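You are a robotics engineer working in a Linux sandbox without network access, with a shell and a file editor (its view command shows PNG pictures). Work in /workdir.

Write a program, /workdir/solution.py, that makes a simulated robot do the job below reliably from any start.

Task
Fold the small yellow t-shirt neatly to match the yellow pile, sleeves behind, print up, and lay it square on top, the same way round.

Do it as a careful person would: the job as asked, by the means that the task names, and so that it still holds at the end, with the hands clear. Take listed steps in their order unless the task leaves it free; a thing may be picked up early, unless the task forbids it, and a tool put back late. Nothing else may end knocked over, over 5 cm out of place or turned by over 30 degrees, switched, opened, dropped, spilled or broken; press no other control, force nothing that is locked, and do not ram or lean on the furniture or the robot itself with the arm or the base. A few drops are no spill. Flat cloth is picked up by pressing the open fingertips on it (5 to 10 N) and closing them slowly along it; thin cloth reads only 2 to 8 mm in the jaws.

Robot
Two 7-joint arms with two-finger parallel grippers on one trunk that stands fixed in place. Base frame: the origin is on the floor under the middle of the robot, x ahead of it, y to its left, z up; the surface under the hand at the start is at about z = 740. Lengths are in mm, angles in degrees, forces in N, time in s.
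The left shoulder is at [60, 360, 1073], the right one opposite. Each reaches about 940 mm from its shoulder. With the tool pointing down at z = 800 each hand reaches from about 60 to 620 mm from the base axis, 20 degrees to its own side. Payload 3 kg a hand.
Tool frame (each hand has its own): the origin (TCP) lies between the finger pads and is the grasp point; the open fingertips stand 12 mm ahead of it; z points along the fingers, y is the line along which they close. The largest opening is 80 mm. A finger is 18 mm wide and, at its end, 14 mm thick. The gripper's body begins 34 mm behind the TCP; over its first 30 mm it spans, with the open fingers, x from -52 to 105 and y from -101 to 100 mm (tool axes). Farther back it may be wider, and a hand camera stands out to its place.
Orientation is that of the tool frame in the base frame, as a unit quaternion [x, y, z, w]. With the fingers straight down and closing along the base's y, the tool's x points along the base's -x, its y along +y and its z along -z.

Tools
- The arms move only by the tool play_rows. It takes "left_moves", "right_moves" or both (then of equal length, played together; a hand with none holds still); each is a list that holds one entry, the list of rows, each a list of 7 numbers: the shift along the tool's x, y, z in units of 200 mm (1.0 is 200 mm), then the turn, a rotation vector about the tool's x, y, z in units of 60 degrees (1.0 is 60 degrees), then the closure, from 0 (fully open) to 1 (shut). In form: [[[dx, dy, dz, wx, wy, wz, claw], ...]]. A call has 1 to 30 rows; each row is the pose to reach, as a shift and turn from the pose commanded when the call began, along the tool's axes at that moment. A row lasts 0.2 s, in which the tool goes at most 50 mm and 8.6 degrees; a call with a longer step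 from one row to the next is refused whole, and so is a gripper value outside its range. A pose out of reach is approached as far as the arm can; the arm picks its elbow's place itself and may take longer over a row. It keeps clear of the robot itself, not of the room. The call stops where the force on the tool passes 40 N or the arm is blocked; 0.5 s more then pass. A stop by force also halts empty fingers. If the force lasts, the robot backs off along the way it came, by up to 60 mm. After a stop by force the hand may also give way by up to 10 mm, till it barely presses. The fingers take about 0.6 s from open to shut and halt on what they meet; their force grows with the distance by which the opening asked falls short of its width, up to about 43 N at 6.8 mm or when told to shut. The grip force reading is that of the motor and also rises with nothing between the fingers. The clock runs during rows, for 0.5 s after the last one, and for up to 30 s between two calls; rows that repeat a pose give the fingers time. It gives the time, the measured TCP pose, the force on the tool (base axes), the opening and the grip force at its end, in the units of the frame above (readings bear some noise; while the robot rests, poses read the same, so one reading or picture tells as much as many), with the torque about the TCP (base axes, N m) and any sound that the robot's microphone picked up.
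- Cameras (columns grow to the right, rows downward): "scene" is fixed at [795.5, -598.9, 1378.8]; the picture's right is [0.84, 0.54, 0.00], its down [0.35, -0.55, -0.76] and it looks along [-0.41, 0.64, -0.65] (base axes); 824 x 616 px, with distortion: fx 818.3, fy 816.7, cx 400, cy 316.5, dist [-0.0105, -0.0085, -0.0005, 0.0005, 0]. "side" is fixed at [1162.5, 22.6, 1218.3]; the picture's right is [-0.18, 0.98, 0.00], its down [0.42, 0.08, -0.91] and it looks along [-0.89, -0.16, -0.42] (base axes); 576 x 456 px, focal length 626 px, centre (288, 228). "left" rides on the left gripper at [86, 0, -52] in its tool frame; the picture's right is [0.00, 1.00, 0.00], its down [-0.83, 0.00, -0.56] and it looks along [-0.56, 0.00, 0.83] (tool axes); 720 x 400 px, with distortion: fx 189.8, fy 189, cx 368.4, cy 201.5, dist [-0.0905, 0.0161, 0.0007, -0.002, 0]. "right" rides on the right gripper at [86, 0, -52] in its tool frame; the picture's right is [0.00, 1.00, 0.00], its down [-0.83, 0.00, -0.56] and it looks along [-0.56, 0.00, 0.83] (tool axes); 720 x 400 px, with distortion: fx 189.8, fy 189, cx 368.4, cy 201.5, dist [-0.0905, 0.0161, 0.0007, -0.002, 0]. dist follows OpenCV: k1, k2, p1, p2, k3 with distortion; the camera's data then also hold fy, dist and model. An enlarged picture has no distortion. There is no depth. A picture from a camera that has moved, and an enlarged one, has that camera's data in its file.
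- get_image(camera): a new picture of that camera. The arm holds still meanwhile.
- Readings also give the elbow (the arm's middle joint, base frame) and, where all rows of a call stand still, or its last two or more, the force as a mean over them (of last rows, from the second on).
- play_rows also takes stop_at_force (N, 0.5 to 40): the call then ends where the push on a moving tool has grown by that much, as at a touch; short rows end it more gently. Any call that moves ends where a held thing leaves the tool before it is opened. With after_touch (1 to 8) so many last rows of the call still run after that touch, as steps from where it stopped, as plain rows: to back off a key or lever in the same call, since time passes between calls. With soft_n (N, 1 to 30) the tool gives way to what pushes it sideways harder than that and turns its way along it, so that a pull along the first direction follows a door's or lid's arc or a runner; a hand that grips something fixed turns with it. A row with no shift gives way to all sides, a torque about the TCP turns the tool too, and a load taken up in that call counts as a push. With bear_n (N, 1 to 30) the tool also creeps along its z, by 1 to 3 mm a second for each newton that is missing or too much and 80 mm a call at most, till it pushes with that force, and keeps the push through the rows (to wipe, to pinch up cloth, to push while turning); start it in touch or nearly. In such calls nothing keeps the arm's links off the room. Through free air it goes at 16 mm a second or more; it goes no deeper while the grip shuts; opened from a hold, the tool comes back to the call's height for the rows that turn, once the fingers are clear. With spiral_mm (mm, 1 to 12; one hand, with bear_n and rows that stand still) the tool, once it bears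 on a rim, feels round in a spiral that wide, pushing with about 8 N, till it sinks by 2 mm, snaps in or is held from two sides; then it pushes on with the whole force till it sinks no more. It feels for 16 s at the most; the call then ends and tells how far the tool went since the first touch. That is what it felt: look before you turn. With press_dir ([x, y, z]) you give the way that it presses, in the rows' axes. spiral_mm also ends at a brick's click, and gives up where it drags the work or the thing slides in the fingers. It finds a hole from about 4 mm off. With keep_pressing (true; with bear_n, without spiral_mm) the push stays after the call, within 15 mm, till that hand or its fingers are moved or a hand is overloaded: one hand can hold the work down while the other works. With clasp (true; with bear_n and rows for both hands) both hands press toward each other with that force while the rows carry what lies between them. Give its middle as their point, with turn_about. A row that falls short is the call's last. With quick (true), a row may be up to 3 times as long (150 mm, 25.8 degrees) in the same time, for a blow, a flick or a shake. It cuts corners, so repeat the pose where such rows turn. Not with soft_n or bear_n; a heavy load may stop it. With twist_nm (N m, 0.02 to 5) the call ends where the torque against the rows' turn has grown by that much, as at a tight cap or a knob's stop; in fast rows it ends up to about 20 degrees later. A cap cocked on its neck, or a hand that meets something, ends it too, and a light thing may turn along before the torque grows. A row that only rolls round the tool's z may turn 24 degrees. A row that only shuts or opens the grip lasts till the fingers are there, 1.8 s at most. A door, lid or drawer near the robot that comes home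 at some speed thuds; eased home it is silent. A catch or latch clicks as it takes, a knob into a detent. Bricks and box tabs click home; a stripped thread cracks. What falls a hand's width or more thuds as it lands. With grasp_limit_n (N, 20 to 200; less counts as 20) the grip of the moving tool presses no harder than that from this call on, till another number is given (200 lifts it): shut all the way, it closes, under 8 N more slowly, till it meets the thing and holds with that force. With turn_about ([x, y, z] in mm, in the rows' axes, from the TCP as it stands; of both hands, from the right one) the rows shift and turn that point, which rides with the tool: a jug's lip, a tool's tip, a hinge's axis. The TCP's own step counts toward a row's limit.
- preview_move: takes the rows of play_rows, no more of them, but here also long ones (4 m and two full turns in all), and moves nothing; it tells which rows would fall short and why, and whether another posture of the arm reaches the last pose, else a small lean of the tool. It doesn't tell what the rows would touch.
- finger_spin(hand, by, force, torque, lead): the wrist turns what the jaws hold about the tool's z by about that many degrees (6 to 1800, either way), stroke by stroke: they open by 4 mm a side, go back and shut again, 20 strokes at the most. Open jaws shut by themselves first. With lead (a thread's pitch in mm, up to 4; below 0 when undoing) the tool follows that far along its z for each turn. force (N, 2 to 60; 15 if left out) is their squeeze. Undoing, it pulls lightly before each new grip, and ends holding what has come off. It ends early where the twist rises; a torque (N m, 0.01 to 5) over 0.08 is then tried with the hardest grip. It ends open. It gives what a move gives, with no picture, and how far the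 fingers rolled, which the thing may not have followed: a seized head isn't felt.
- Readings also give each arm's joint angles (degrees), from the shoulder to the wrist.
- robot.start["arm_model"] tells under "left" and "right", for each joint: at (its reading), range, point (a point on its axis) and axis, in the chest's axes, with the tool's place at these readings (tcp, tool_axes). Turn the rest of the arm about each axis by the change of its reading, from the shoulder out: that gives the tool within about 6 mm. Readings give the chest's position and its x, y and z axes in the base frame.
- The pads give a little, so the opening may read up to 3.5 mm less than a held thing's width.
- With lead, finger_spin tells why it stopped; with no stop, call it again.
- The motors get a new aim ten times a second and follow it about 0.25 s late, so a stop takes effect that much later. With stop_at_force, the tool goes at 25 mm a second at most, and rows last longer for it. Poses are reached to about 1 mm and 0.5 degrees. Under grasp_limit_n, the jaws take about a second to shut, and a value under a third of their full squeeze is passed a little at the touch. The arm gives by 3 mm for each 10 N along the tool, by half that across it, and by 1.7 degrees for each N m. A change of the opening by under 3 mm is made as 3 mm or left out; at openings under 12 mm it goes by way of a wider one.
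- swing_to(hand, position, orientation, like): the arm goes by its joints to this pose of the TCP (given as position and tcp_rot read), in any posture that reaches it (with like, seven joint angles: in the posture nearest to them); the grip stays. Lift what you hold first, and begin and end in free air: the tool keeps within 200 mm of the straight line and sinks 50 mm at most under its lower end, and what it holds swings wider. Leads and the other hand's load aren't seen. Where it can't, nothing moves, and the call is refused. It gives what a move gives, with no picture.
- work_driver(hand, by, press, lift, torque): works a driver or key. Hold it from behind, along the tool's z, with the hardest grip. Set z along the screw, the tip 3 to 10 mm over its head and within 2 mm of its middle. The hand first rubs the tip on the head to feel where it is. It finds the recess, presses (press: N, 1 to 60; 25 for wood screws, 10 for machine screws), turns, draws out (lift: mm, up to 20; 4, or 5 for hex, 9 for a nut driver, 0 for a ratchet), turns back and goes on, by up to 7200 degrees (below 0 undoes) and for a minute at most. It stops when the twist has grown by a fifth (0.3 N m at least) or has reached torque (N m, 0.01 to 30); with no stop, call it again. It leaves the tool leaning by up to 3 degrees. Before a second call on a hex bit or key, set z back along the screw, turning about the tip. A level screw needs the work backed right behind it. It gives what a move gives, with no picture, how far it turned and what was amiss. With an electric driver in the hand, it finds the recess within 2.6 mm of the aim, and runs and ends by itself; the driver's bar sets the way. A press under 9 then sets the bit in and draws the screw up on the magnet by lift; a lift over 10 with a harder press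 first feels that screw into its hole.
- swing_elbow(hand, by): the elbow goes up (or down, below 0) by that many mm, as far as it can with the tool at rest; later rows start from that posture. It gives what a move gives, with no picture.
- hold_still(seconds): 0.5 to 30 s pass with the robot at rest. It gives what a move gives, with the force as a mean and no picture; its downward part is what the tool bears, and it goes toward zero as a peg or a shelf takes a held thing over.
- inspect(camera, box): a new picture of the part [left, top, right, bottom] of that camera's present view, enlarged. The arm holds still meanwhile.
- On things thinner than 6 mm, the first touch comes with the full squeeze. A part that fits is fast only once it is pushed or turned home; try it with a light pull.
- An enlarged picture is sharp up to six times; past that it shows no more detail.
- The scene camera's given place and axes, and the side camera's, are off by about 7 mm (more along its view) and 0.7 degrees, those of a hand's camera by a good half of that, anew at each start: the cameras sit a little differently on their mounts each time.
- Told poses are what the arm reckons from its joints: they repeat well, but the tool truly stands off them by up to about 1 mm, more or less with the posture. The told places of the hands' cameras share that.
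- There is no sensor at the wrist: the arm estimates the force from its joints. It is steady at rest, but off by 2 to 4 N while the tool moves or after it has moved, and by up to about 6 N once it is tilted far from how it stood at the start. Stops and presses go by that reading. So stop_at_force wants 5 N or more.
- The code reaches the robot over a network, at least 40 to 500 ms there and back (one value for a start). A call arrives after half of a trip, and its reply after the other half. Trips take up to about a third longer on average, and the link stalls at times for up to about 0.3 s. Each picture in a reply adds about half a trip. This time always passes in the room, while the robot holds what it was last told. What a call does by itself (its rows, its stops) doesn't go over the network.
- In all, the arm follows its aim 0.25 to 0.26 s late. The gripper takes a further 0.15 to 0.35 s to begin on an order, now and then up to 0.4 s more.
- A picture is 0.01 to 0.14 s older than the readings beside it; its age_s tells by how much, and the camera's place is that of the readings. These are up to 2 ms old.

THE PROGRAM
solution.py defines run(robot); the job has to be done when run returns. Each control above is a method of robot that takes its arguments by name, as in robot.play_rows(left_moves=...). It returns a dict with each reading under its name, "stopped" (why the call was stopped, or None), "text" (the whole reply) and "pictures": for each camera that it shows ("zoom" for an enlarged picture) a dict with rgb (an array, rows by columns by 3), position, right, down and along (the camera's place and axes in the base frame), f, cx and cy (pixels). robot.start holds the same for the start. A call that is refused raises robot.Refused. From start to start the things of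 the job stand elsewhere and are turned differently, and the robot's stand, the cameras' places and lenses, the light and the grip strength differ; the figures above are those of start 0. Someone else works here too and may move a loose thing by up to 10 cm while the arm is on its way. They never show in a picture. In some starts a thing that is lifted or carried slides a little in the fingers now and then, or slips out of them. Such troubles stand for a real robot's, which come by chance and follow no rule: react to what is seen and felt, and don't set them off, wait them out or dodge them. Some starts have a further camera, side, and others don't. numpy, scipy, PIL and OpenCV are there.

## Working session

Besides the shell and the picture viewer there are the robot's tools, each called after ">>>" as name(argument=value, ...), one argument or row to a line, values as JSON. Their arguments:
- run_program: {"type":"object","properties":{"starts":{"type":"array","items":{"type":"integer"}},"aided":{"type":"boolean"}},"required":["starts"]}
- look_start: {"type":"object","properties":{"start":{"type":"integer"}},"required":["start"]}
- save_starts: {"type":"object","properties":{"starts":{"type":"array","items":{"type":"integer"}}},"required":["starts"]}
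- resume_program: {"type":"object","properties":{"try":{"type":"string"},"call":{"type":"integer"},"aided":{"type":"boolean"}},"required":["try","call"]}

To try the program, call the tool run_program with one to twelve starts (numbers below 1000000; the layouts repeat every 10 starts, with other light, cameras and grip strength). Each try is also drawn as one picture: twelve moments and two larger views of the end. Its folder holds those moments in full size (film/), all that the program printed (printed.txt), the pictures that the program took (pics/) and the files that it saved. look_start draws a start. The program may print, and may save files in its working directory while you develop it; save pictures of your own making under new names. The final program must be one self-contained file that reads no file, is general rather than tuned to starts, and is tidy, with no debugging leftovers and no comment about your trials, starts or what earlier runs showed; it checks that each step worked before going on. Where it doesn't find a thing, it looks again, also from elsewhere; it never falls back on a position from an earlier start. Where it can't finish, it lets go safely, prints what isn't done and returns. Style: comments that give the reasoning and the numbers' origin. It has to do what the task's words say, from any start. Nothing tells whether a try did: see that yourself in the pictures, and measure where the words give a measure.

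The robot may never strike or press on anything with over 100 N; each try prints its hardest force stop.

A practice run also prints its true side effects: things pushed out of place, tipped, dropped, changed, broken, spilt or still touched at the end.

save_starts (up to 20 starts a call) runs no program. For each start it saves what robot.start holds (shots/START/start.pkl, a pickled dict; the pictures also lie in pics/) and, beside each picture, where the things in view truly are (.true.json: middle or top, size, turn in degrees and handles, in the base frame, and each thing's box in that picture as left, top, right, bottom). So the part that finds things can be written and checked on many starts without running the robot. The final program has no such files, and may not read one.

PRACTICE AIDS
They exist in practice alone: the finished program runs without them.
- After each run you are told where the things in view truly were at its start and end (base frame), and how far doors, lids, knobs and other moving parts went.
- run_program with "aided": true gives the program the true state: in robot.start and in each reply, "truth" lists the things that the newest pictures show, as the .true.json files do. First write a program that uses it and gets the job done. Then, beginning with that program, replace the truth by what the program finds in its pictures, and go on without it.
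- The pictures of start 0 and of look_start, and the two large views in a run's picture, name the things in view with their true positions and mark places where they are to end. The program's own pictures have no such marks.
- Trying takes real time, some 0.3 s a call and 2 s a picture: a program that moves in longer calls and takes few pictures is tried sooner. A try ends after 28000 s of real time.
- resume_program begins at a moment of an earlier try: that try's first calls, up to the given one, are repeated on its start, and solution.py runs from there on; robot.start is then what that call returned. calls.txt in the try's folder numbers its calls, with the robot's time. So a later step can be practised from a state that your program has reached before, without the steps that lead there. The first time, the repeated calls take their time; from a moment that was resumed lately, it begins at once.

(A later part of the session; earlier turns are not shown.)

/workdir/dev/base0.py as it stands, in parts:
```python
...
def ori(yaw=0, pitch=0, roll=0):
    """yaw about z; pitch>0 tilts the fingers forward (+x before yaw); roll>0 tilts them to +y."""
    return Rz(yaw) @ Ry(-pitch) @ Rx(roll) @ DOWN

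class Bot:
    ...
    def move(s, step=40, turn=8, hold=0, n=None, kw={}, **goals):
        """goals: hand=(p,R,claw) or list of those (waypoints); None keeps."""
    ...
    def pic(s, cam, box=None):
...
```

>>> run_program(
  starts=[0],
  aided=true,
)

```text
start 0: the program ran to its end; ended at 15 s after 12 calls; force stops 0; side effects: kid tee is still touched; picture: runs/002_start0/film.png
truly, at the start (base frame, mm): small yellow t-shirt middle [663.0, -218.0, 770.0], its own corners (two of the hem, then the upper outer ends) [[629.0, -236.0, 747.0], [657.0, -237.0, 741.0], [725.0, -300.0, 741.0], [628.0, -120.0, 741.0]], the middle of its top edge [704.0, -190.0, 741.0], 21% lying open; folded yellow t-shirt middle [382.0, -171.0, 771.0], turned -86.0 degrees; folded yellow t-shirt middle [394.0, -165.0, 750.0], turned -88.0 degrees
truly, at the end (base frame, mm): small yellow t-shirt middle [612.0, 0.0, 1162.0], its own corners (two of the hem, then the upper outer ends) [[586.0, -10.0, 1186.0], [617.0, 2.0, 1132.0], [664.0, -47.0, 1070.0], [519.0, -40.0, 997.0]], the middle of its top edge [647.0, 33.0, 1053.0], 15% lying open
 [[629.0, -236.0, 747.0], [657.0, -237.0, 741.0], [725.0, -300.0, 741.0], [628.0, -120.0, 741.0]], 'lies_open': 0.21, 'neck': [704.0, -190.0, 741.0]}
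{'position': array([ 502.7, -221. , 1234. ]), 'right': array([-0.004 ,  1.    ,  0.0025]), 'down': array([0.9875, 0.0035, 0.1575]), 'along': array([ 0.1575,  0.0031, -0.9875]), 'f': 249.4, 'cx': 371.4, 'cy': 202.0, 'age_s': 0.017}
pic right [0, 0, 720, 400] (399, 720, 3) real 1.1
   truth {'centre': [663.0, -218.0, 770.0], 'corners': [[574.0, -241.0, 773.0], [740.0, -318.0, 742.0], [744.0, -153.0, 746.0], [578.0, -136.0, 745.0]], 'top_z': 841.0, 'own_corners': [[629.0, -236.0, 747.0], [657.0, -237.0, 741.0], [725.0, -300.0, 741.0], [628.0, -120.0, 741.0]], 'lies_open': 0.21, 'neck': [704.0, -190.0, 741.0]}
{'position': array([ 502.8, -220.9, 1234. ]), 'right': array([-0.0041,  1.    ,  0.0024]), 'down': array([0.9875, 0.0035, 0.1576]), 'along': array([ 0.1576,  0.003 , -0.9875]), 'f': 170.8, 'cx': 362.2, 'cy': 201.5, 'age_s': 0.03}
t=5.1 (+2.7) real 1.9 None [('right', [639.9, -230.9, 901.1], 80.0, [-0.7, 0.0, -2.0])]
t=7.0 (+1.9) real 9.0 None [('right', [639.4, -231.0, 789.6], 80.0, [-1.1, 0.8, -0.7])]
t=11.0 (+4.0) real 31.7 None [('right', [640.3, -230.2, 790.2], 9.0, [-1.5, 0.7, -0.7])]
t=14.8 (+3.8) real 26.6 None [('right', [600.3, -0.6, 1250.4], 9.0, [-1.3, 1.7, -0.4]), ('left', [559.1, 349.6, 1200.0], 80.0, [-0.8, -1.2, -0.3])]
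pic scene None (616, 824, 3) real 2.5
   truth {'centre': [611.0, 0.0, 1162.0], 'corners': [[483.0, -15.0, 1009.0], [651.0, -83.0, 1158.0], [716.0, 5.0, 1098.0], [660.0, 74.0, 1046.0]], 'top_z': 1281.0, 'own_corners': [[586.0, -11.0, 1186.0], [617.0, -2.0, 1134.0], [666.0, -54.0, 1072.0], [495.0, -11.0, 999.0]], 'lies_open': 0.15, 'neck': [647.0, 26.0, 1052.0]}
pic side None (456, 576, 3) real 2.2
   truth {'centre': [613.0, -6.0, 1162.0], 'corners': [[494.0, -45.0, 1018.0], [658.0, -85.0, 1153.0], [722.0, 20.0, 1095.0], [556.0, 30.0, 1196.0]], 'top_z': 1281.0, 'own_corners': [[586.0, -11.0, 1186.0], [622.0, -5.0, 1132.0], [679.0, -59.0, 1074.0], [507.0, -42.0, 999.0]], 'lies_open': 0.14, 'neck': [658.0, 13.0, 1054.0]}
pic left None (400, 720, 3) real 2.4
   truth {'centre': [613.0, -4.0, 1162.0], 'corners': [[499.0, -44.0, 1081.0], [654.0, -82.0, 1158.0], [719.0, 24.0, 1094.0], [662.0, 68.0, 1046.0]], 'top_z': 1281.0, 'own_corners': [[586.0, -11.0, 1186.0], [619.0, 0.0, 1132.0], [670.0, -51.0, 1071.0], [518.0, -47.0, 999.0]], 'lies_open': 0.14, 'neck': [652.0, 26.0, 1053.0]}
```

```bash
cd /workdir; ls -R runs | head -60; cat runs/002_start0/printed.txt | cut -c1-400 | head -50; cat runs/002_start0/calls.txt | cut -c1-200
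```

```text
runs:
002_start0

runs/002_start0:
calls.txt
film
film.png
pics
printed.txt
solution.py

runs/002_start0/film:
00_0s.png
01_0s.png
02_5s.png
03_5s.png
04_5s.png
05_11s.png
06_11s.png
07_15s.png
08_15s.png
09_15s.png
10_15s.png
11_15s.png

runs/002_start0/pics:
000_left.json
000_left.png
000_right.json
000_right.png
000_scene.json
000_scene.png
000_side.json
000_side.png
002_left.json
002_left.png
003_right.json
003_right.png
004_zoom.json
004_zoom.png
005_zoom.json
005_zoom.png
012_scene.json
012_scene.png
013_side.json
013_side.png
014_left.json
014_left.png
[{'name': 'small yellow t-shirt', 'centre': [663.0, -218.0, 770.0], 'corners': [[574.0, -241.0, 773.0], [740.0, -318.0, 742.0], [744.0, -153.0, 746.0], [578.0, -136.0, 745.0]], 'top_z': 841.0, 'own_corners': [[629.0, -236.0, 747.0], [657.0, -237.0, 741.0], [725.0, -300.0, 741.0], [628.0, -120.0, 741.0]], 'lies_open': 0.21, 'neck': [704.0, -190.0, 741.0]}, {'name': 'folded yellow t-shirt', 'centre'
t=2.4 (+2.4) real 2.6 None [('left', [559.3, 200.2, 1199.9], 80.0, [-1.6, -0.7, 0.1]), ('right', [559.1, -220.8, 1149.7], 80.0, [-0.8, 1.6, 0.3])]
t: 2.4
left_position: [559.3, 200.2, 1199.9]
left_tcp_rot: [0.001, 0.976, 0.002, -0.216]
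left_wrist_force: [-1.6, -0.7, 0.1]
left_moment: [0.14, 0.01, -0.04]
left_width: 80.0
left_grip_force: 0.3
left_joint angles: [14.2, 10.6, 0.9, 83.5, 6.3, 110.0, 15.9]
left_elbow: [195.1, 325.2, 1367.9]
right_position: [559.1, -220.8, 1149.7]
right_tcp_rot: [-0.002, 0.976, 0.0, -0.218]
right_wrist_force: [-0.8, 1.6, 0.3]
right_moment: [-0.25, -0.25, -0.03]
right_width: 80.0
right_grip_force: 0.0
right_joint angles: [4.4, 9.1, 9.6, 93.0, 4.6, 102.5, 13.9]
right_elbow: [189.0, -335.8, 1372.0]
left joints allow a turn about the tool's z of: [220.0, -100.0]
right joints allow a turn about the tool's z of: [100.0, -220.0]
chest position: [-0.1, 0.1, 1073.1]
chest axes: [[1.0, 0.0, 0.0], [0.0, 1.0, 0.0], [0.0, 0.0, 1.0]]
{'stopped': <class 'NoneType'>, 'text': <class 'str'>, 't': <class 'float'>, 'left_position': <class 'list'>, 'left_tcp_rot': <class 'list'>, 'left_wrist_force': <class 'list'>, 'left_moment': <class 'list'>, 'left_width': <class 'float'>, 'left_grip_force': <class 'float'>, 'left_joint angles': <class 'list'>, 'left_elbow': <class 'list'>, 'right_position': <class 'list'>, 'right_tcp_rot': <class
pic left None (400, 720, 3) real 1.8
   truth {'centre': [663.0, -218.0, 770.0], 'corners': [[574.0, -241.0, 773.0], [740.0, -318.0, 742.0], [744.0, -153.0, 746.0], [578.0, -136.0, 745.0]], 'top_z': 841.0, 'own_corners': [[629.0, -236.0, 747.0], [657.0, -237.0, 741.0], [725.0, -300.0, 741.0], [628.0, -120.0, 741.0]], 'lies_open': 0.21, 'neck': [704.0, -190.0, 741.0]}
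pic right None (400, 720, 3) real 1.2
   truth {'centre': [663.0, -218.0, 770.0], 'corners': [[574.0, -241.0, 773.0], [740.0, -318.0, 742.0], [744.0, -153.0, 746.0], [578.0, -136.0, 745.0]], 'top_z': 841.0, 'own_corners': [[629.0, -236.0, 747.0], [657.0, -237.0, 741.0], [725.0, -300.0, 741.0], [628.0, -120.0, 741.0]], 'lies_open': 0.21, 'neck': [704.0, -190.0, 741.0]}
pic right [260, 60, 460, 340] (399, 720, 3) real 1.1
   truth {'centre': [663.0, -218.0, 770.0], 'corners': [[574.0, -241.0, 773.0], [740.0, -318.0, 742.0], [744.0, -153.0, 746.0], [578.0, -136.0, 745.0]], 'top_z': 841.0, 'own_corners': [[629.0, -236.0, 747.0], [657.0, -237.0, 741.0], [725.0, -300.0, 741.0], [628.0, -120.0, 741.0]], 'lies_open': 0.21, 'neck': [704.0, -190.0, 741.0]}
{'position': array([ 502.7, -221. , 1234. ]), 'right': array([-0.004 ,  1.    ,  0.0025]), 'down': array([0.9875, 0.0035, 0.1575]), 'along': array([ 0.1575,  0.0031, -0.9875]), 'f': 249.4, 'cx': 371.4, 'cy': 202.0, 'age_s': 0.017}
pic right [0, 0, 720, 400] (399, 720, 3) real 1.1
   truth {'centre': [663.0, -218.0, 770.0], 'corners': [[574.0, -241.0, 773.0], [740.0, -318.0, 742.0], [744.0, -153.0, 746.0], [578.0, -136.0, 745.0]], 'top_z': 841.0, 'own_corners': [[629.0, -236.0, 747.0], [657.0, -237.0, 741.0], [725.0, -300.0, 741.0], [628.0, -120.0, 741.0]], 'lies_open': 0.21, 'neck': [704.0, -190.0, 741.0]}
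{'position': array([ 502.8, -220.9, 1234. ]), 'right': array([-0.0041,  1.    ,  0.0024]), 'down': array([0.9875, 0.0035, 0.1576]), 'along': array([ 0.1576,  0.003 , -0.9875]), 'f': 170.8, 'cx': 362.2, 'cy': 201.5, 'age_s': 0.03}
t=5.1 (+2.7) real 1.9 None [('right', [639.9, -230.9, 901.1], 80.0, [-0.7, 0.0, -2.0])]
t=7.0 (+1.9) real 9.0 None [('right', [639.4, -231.0, 789.6], 80.0, [-1.1, 0.8, -0.7])]
t=11.0 (+4.0) real 31.7 None [('right', [640.3, -230.2, 790.2], 9.0, [-1.5, 0.7, -0.7])]
t=14.8 (+3.8) real 26.6 None [('right', [600.3, -0.6, 1250.4], 9.0, [-1.3, 1.7, -0.4]), ('left', [559.1, 349.6, 1200.0], 80.0, [-0.8, -1.2, -0.3])]
pic scene None (616, 824, 3) real 2.5
   truth {'centre': [611.0, 0.0, 1162.0], 'corners': [[483.0, -15.0, 1009.0], [651.0, -83.0, 1158.0], [716.0, 5.0, 1098.0], [660.0, 74.0, 1046.0]], 'top_z': 1281.0, 'own_corners': [[586.0, -11.0, 1186.0], [617.0, -2.0, 1134.0], [666.0, -54.0, 1072.0], [495.0, -11.0, 999.0]], 'lies_open': 0.15, 'neck': [647.0, 26.0, 1052.0]}
pic side None (456, 576, 3) real 2.2
   truth {'centre': [613.0, -6.0, 1162.0], 'corners': [[494.0, -45.0, 1018.0], [658.0, -85.0, 1153.0], [722.0, 20.0, 1095.0], [556.0, 30.0, 1196.0]], 'top_z': 1281.0, 'own_corners': [[586.0, -11.0, 1186.0], [622.0, -5.0, 1132.0], [679.0, -59.0, 1074.0], [507.0, -42.0, 999.0]], 'lies_open': 0.14, 'neck': [658.0, 13.0, 1054.0]}
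pic left None (400, 720, 3) real 2.4
   truth {'centre': [613.0, -4.0, 1162.0], 'corners': [[499.0, -44.0, 1081.0], [654.0, -82.0, 1158.0], [719.0, 24.0, 1094.0], [662.0, 68.0, 1046.0]], 'top_z': 1281.0, 'own_corners': [[586.0, -11.0, 1186.0], [619.0, 0.0, 1132.0], [670.0, -51.0, 1071.0], [518.0, -47.0, 999.0]], 'lies_open': 0.14, 'neck': [652.0, 26.0, 1053.0]}
1 2.4 s play_rows
2 2.5 s get_image
3 2.7 s get_image
4 2.8 s inspect
5 3.0 s inspect
6 5.1 s play_rows
7 7.0 s play_rows
8 11.0 s play_rows
9 14.8 s play_rows
10 14.9 s get_image
11 15.1 s get_image
12 15.3 s get_image
```

View /workdir/runs/002_start0/film.png

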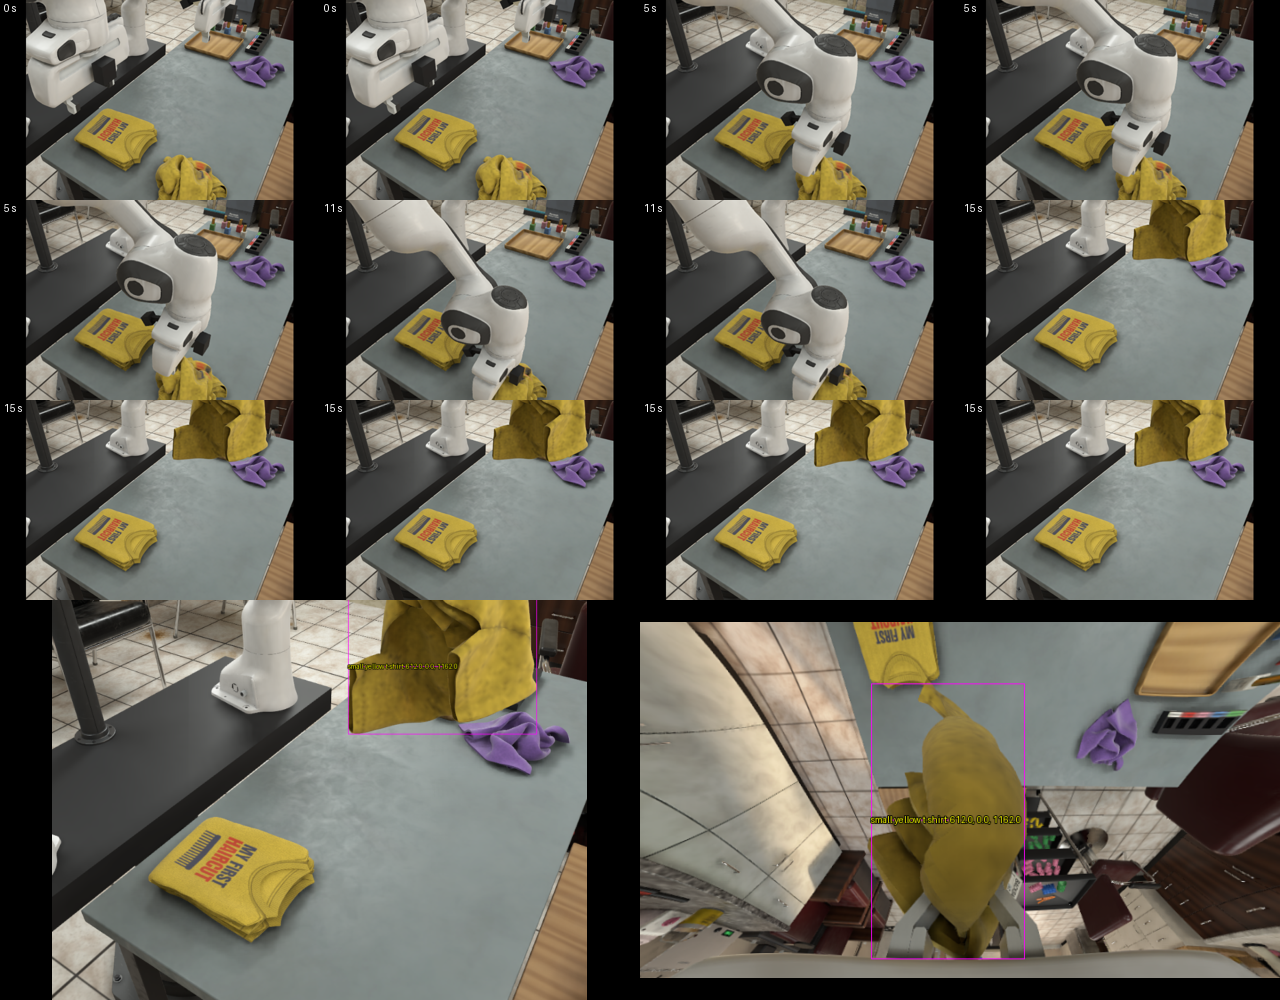

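```bash
cd /workdir; cat > dev/mont.py <<'EOF'
import sys,cv2,numpy as np,os
def mont(files,out,cols=3,w=640):
    ims=[]
    for f in files:
        im=cv2.imread(f) if isinstance(f,str) else f
        im=cv2.resize(im,(w,int(im.shape[0]*w/im.shape[1])),interpolation=cv2.INTER_AREA if im.shape[1]>w else cv2.INTER_CUBIC)
        if isinstance(f,str): cv2.putText(im,'/'.join(f.split('/')[-3:]).replace('pics/','').replace('.png',''),(4,16),0,0.5,(0,0,255),2)
        ims.append(im)
    rows=[]
    for i in range(0,len(ims),cols):
        r=ims[i:i+cols]; h=max(x.shape[0] for x in r)
        r=[np.pad(x,((0,h-x.shape[0]),(0,0),(0,0))) for x in r]
        r+= [np.zeros((h,w,3),np.uint8)]*(cols-len(r))
        rows.append(np.hstack(r))
    cv2.imwrite(out,np.vstack(rows))
if __name__=='__main__':
    mont(sys.argv[3:],'/workdir/w/m.png',int(sys.argv[1]),int(sys.argv[2]))
EOF
cd runs/002_start0/pics; python3 /workdir/dev/mont.py 2 720 002_left.png 003_right.png 004_zoom.png 005_zoom.png 013_side.png 014_left.png
```

```text
(no output)
```

View /workdir/w/m.png

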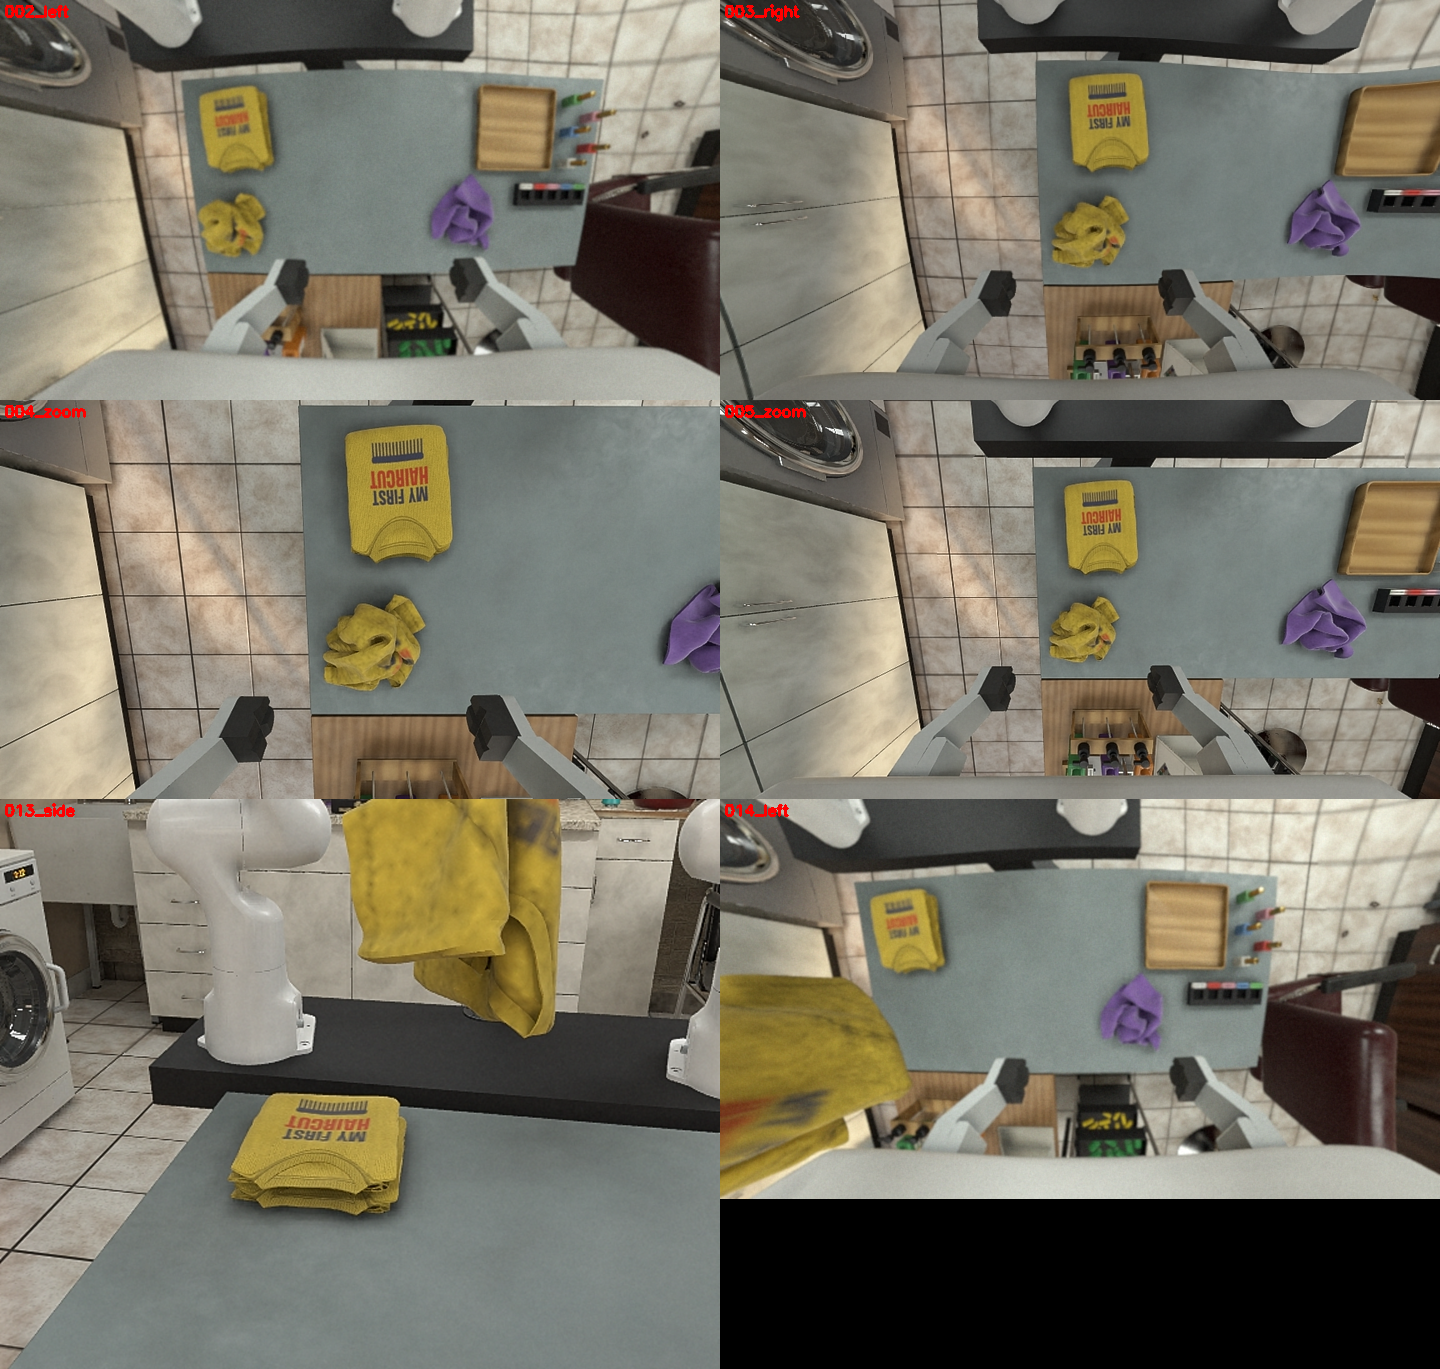

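```bash
cd /workdir; cat > dev/vis.py <<'EOF'
import numpy as np,cv2,json,pickle
def load(f):
    p=json.load(open(f.replace('.png','.json'))); p={k:(np.array(v) if isinstance(v,list) else v) for k,v in p.items()}
    p['rgb']=cv2.imread(f)[...,::-1].copy(); return p
def project(p,X):
    d=np.asarray(X,float)-p['position']; z=d@p['along']; zz=np.maximum(z,1e-3)
    x=d@p['right']/zz; y=d@p['down']/zz
    ok=z>1
    if p.get('dist') is not None:
        k1,k2,p1,p2,k3=p['dist']; r2=x*x+y*y; ok=ok&(r2<6); g=1+r2*(k1+r2*(k2+r2*k3))
        x,y=x*g+2*p1*x*y+p2*(r2+2*x*x),y*g+p1*(r2+2*y*y)+2*p2*x*y
    return np.where(ok[...,None],np.stack([p['f']*x+p['cx'],p.get('fy',p['f'])*y+p['cy']],-1),-1e4)
def ortho(p,z=740,x0=150,x1=900,y0=-600,y1=1000,s=2):
    X,Y=np.meshgrid(np.arange(x1,x0,-s),np.arange(y1,y0,-s),indexing='ij')
    uv=project(p,np.stack([X,Y,np.full(X.shape,z)],-1)).astype(np.float32)
    return cv2.remap(p['rgb'],uv[...,0]-.5,uv[...,1]-.5,cv2.INTER_LINEAR)
EOF
cd dev; python3 -c "
from vis import *
ims=[]
for i in range(10):
    acc=0;n=0
    for j in (i,i+10):
      s=pickle.load(open(f'../shots/{j}/start.pkl','rb'))
      for c in ('left','right'):
        p=dict(s['pictures'][c]); p['rgb']=p['rgb'].copy(); p['rgb'][260:]=0
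        o=ortho(p,s=2.5,x0=0,x1=950,y0=-650,y1=1050).astype(float); w=cv2.erode((o.sum(2)>0).astype(np.uint8),np.ones((5,5)))[...,None]
        acc=acc+o*w;n=n+w
    im=(acc/np.maximum(n,1)).astype(np.uint8)[...,::-1].copy()
    P=lambda x,y:(int((1050-y)/2.5),int((950-x)/2.5))
    for sy in (360,-360): cv2.circle(im,P(60,sy),int(790/2.5),(0,0,255),1); cv2.circle(im,P(60,sy),5,(0,0,255),-1)
    for x in range(0,1000,100):
        for y in range(-600,1100,100): cv2.circle(im,P(x,y),2 if y==0 else 1,(255,255,255),-1)
    cv2.putText(im,str(i),(5,25),0,0.8,(0,0,255),2); ims.append(im)
cv2.imwrite('../w/m.png',np.vstack([np.hstack(ims[r*2:r*2+2]) for r in range(5)]))
"
```

```text
(no output)
```

View /workdir/w/m.png

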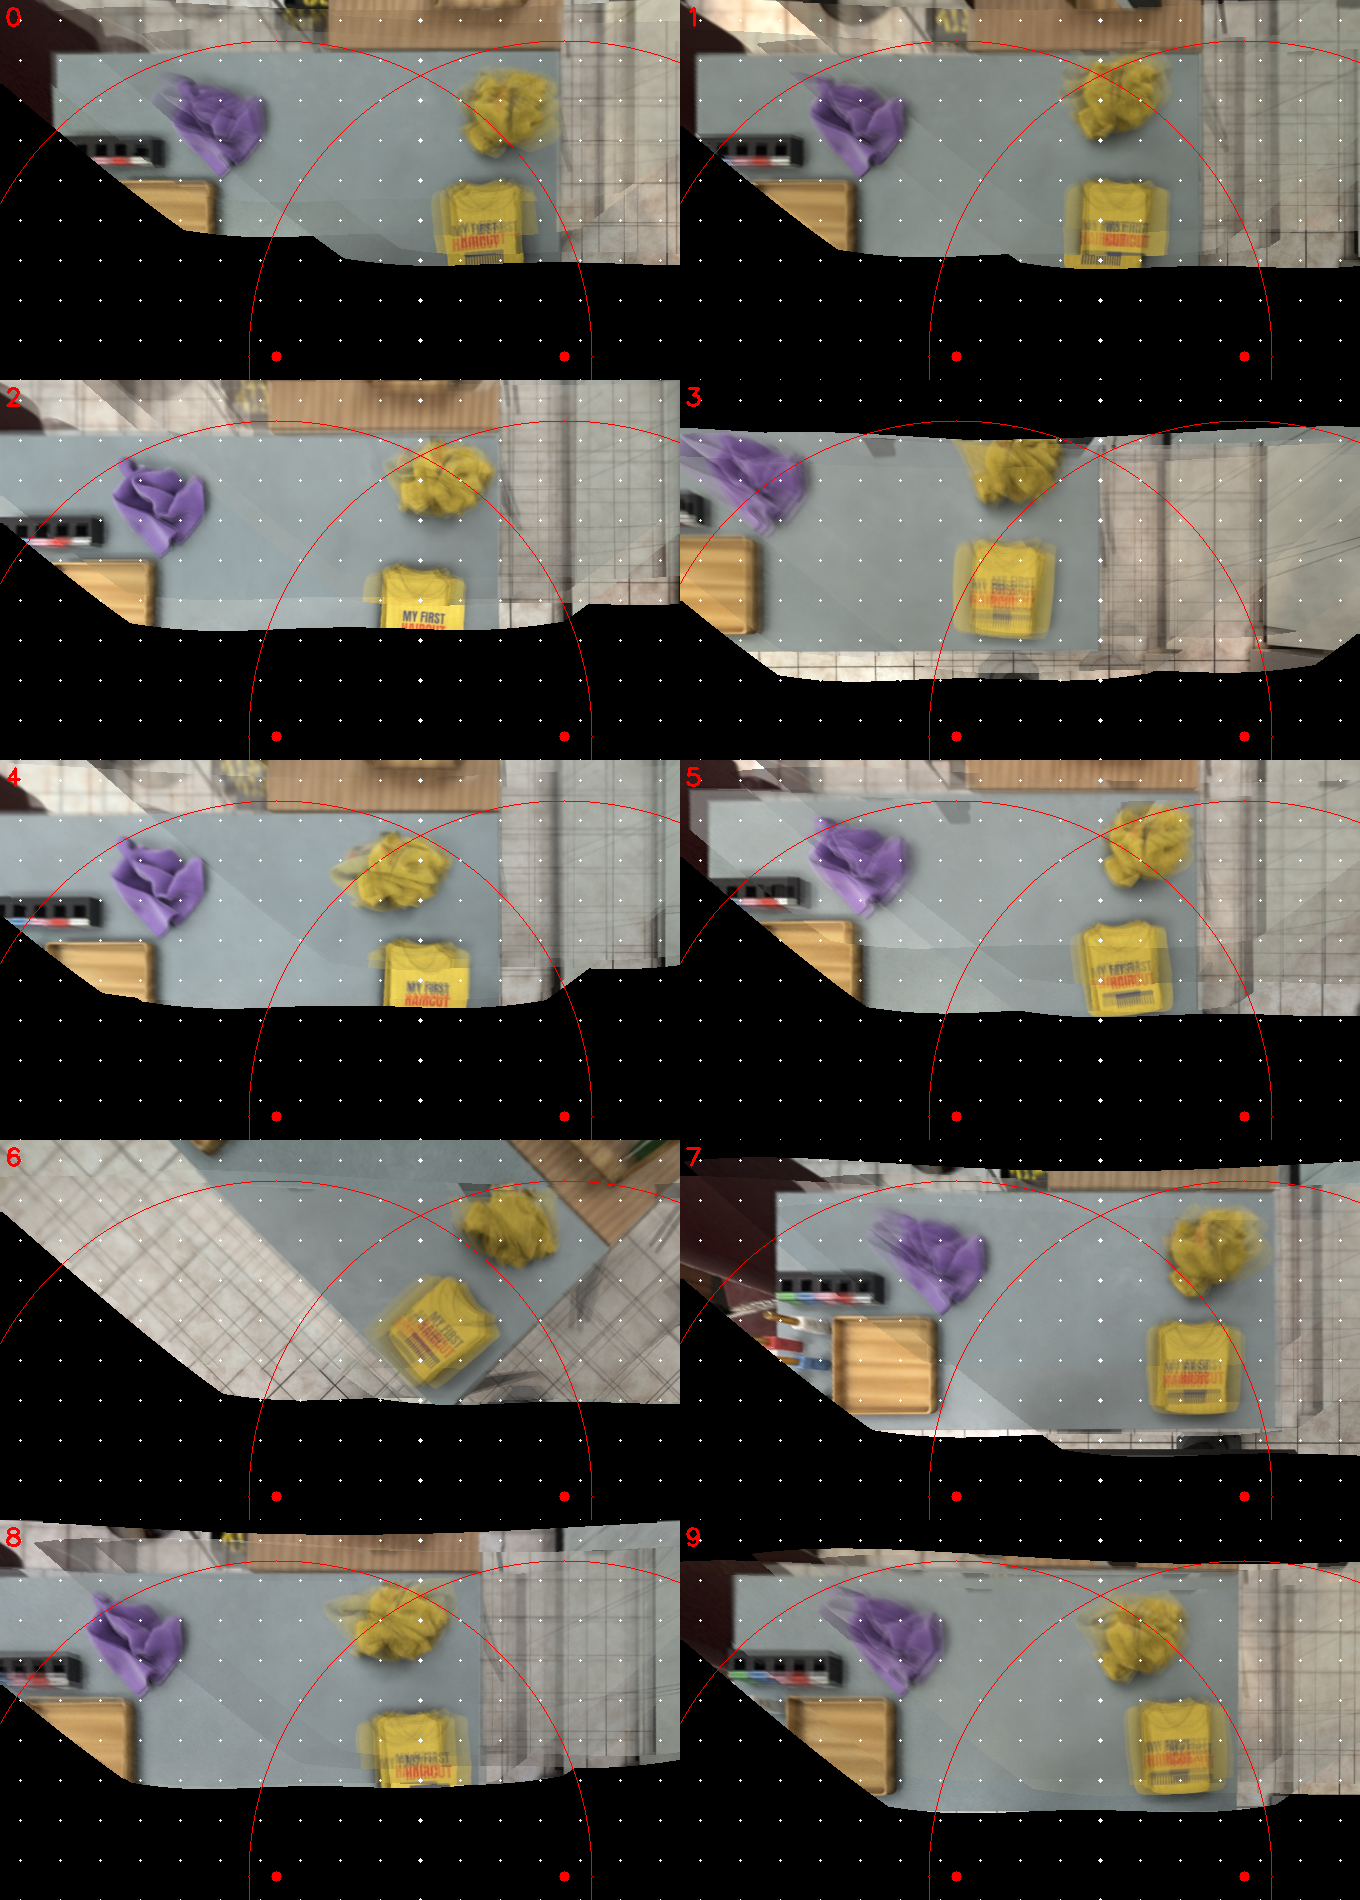

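```bash
cd /workdir; cat >> dev/base0.py <<'EOF'
    def truth(s, cam='left'):
        r = s.r.get_image(camera=cam)
        for th in r.get('truth', []) or []:
            if 'small' in th['name']:
                print('   truth t=%.1f' % r['t'], th['own_corners'], th['neck'], th['lies_open'], th['top_z']); return th
    def look(s, h, X, half=200):
        """zoom on the point X"""
        C = s.p[h] + s.R[h] @ [86, 0, -52]; d = s.R[h].T @ (np.array(X) - C)
        z = d @ [-0.563, 0, 0.826]; u = d[1] / z; v = d @ [-0.826, 0, -0.563] / z
        g = 1 - 0.09 * (u * u + v * v) + 0.016 * (u * u + v * v) ** 2
        u, v = 368 + 190 * u * g, 201 + 190 * v * g; w = 190 * half / z
        return s.pic(h, [int(max(0, u - w)), int(max(0, v - w)), int(min(720, u + w)), int(min(400, v + w))])
def small(robot):
    return [t for t in robot.start['truth'] if 'small' in t['name']][0]
EOF
cat > dev/e2.py <<'EOF'
def run(robot):
    b = Bot(robot); T = small(robot); c = np.array(T['centre']); tip = np.array(T['own_corners'][3])
    b.move(right=((c[0] - 20, c[1], 1000), ori(0, -25)), left=((520, c[1] + 400, 1000), ori(0)))
    b.look('right', c, 130)
    d = (c - tip)[:2]; d /= np.linalg.norm(d); g = tip[:2] + 25 * d
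    b.move(right=((450, -350, 1050), ori(0)), left=((*g, 830), ori(0)))
    b.move(left=((*g, 770), None, 0.3), step=30)
    b.move(left=((*g, 756), None, 0.3), n=2, kw=dict(bear_n=7))
    b.move(left=(None, None, 1), n=5, kw=dict(bear_n=7))
    print(b.last['text'])
    b.move(left=[((*g, 1050),), ((550, 100, 1350),)], right=[((400, -330, 1050), ori(60, 30)), ((400, -280, 1150), ori(70, 50))], step=50)
    for i in range(3):
        b.truth('right'); b.truth('right'); t = time.time(); robot.hold_still(seconds=0.8); print('hold', time.time() - t)
    b.look('right', (550, 100, 1070), 330)
EOF
cat dev/base0.py dev/e2.py > solution.py
```

```text
(no output)
```

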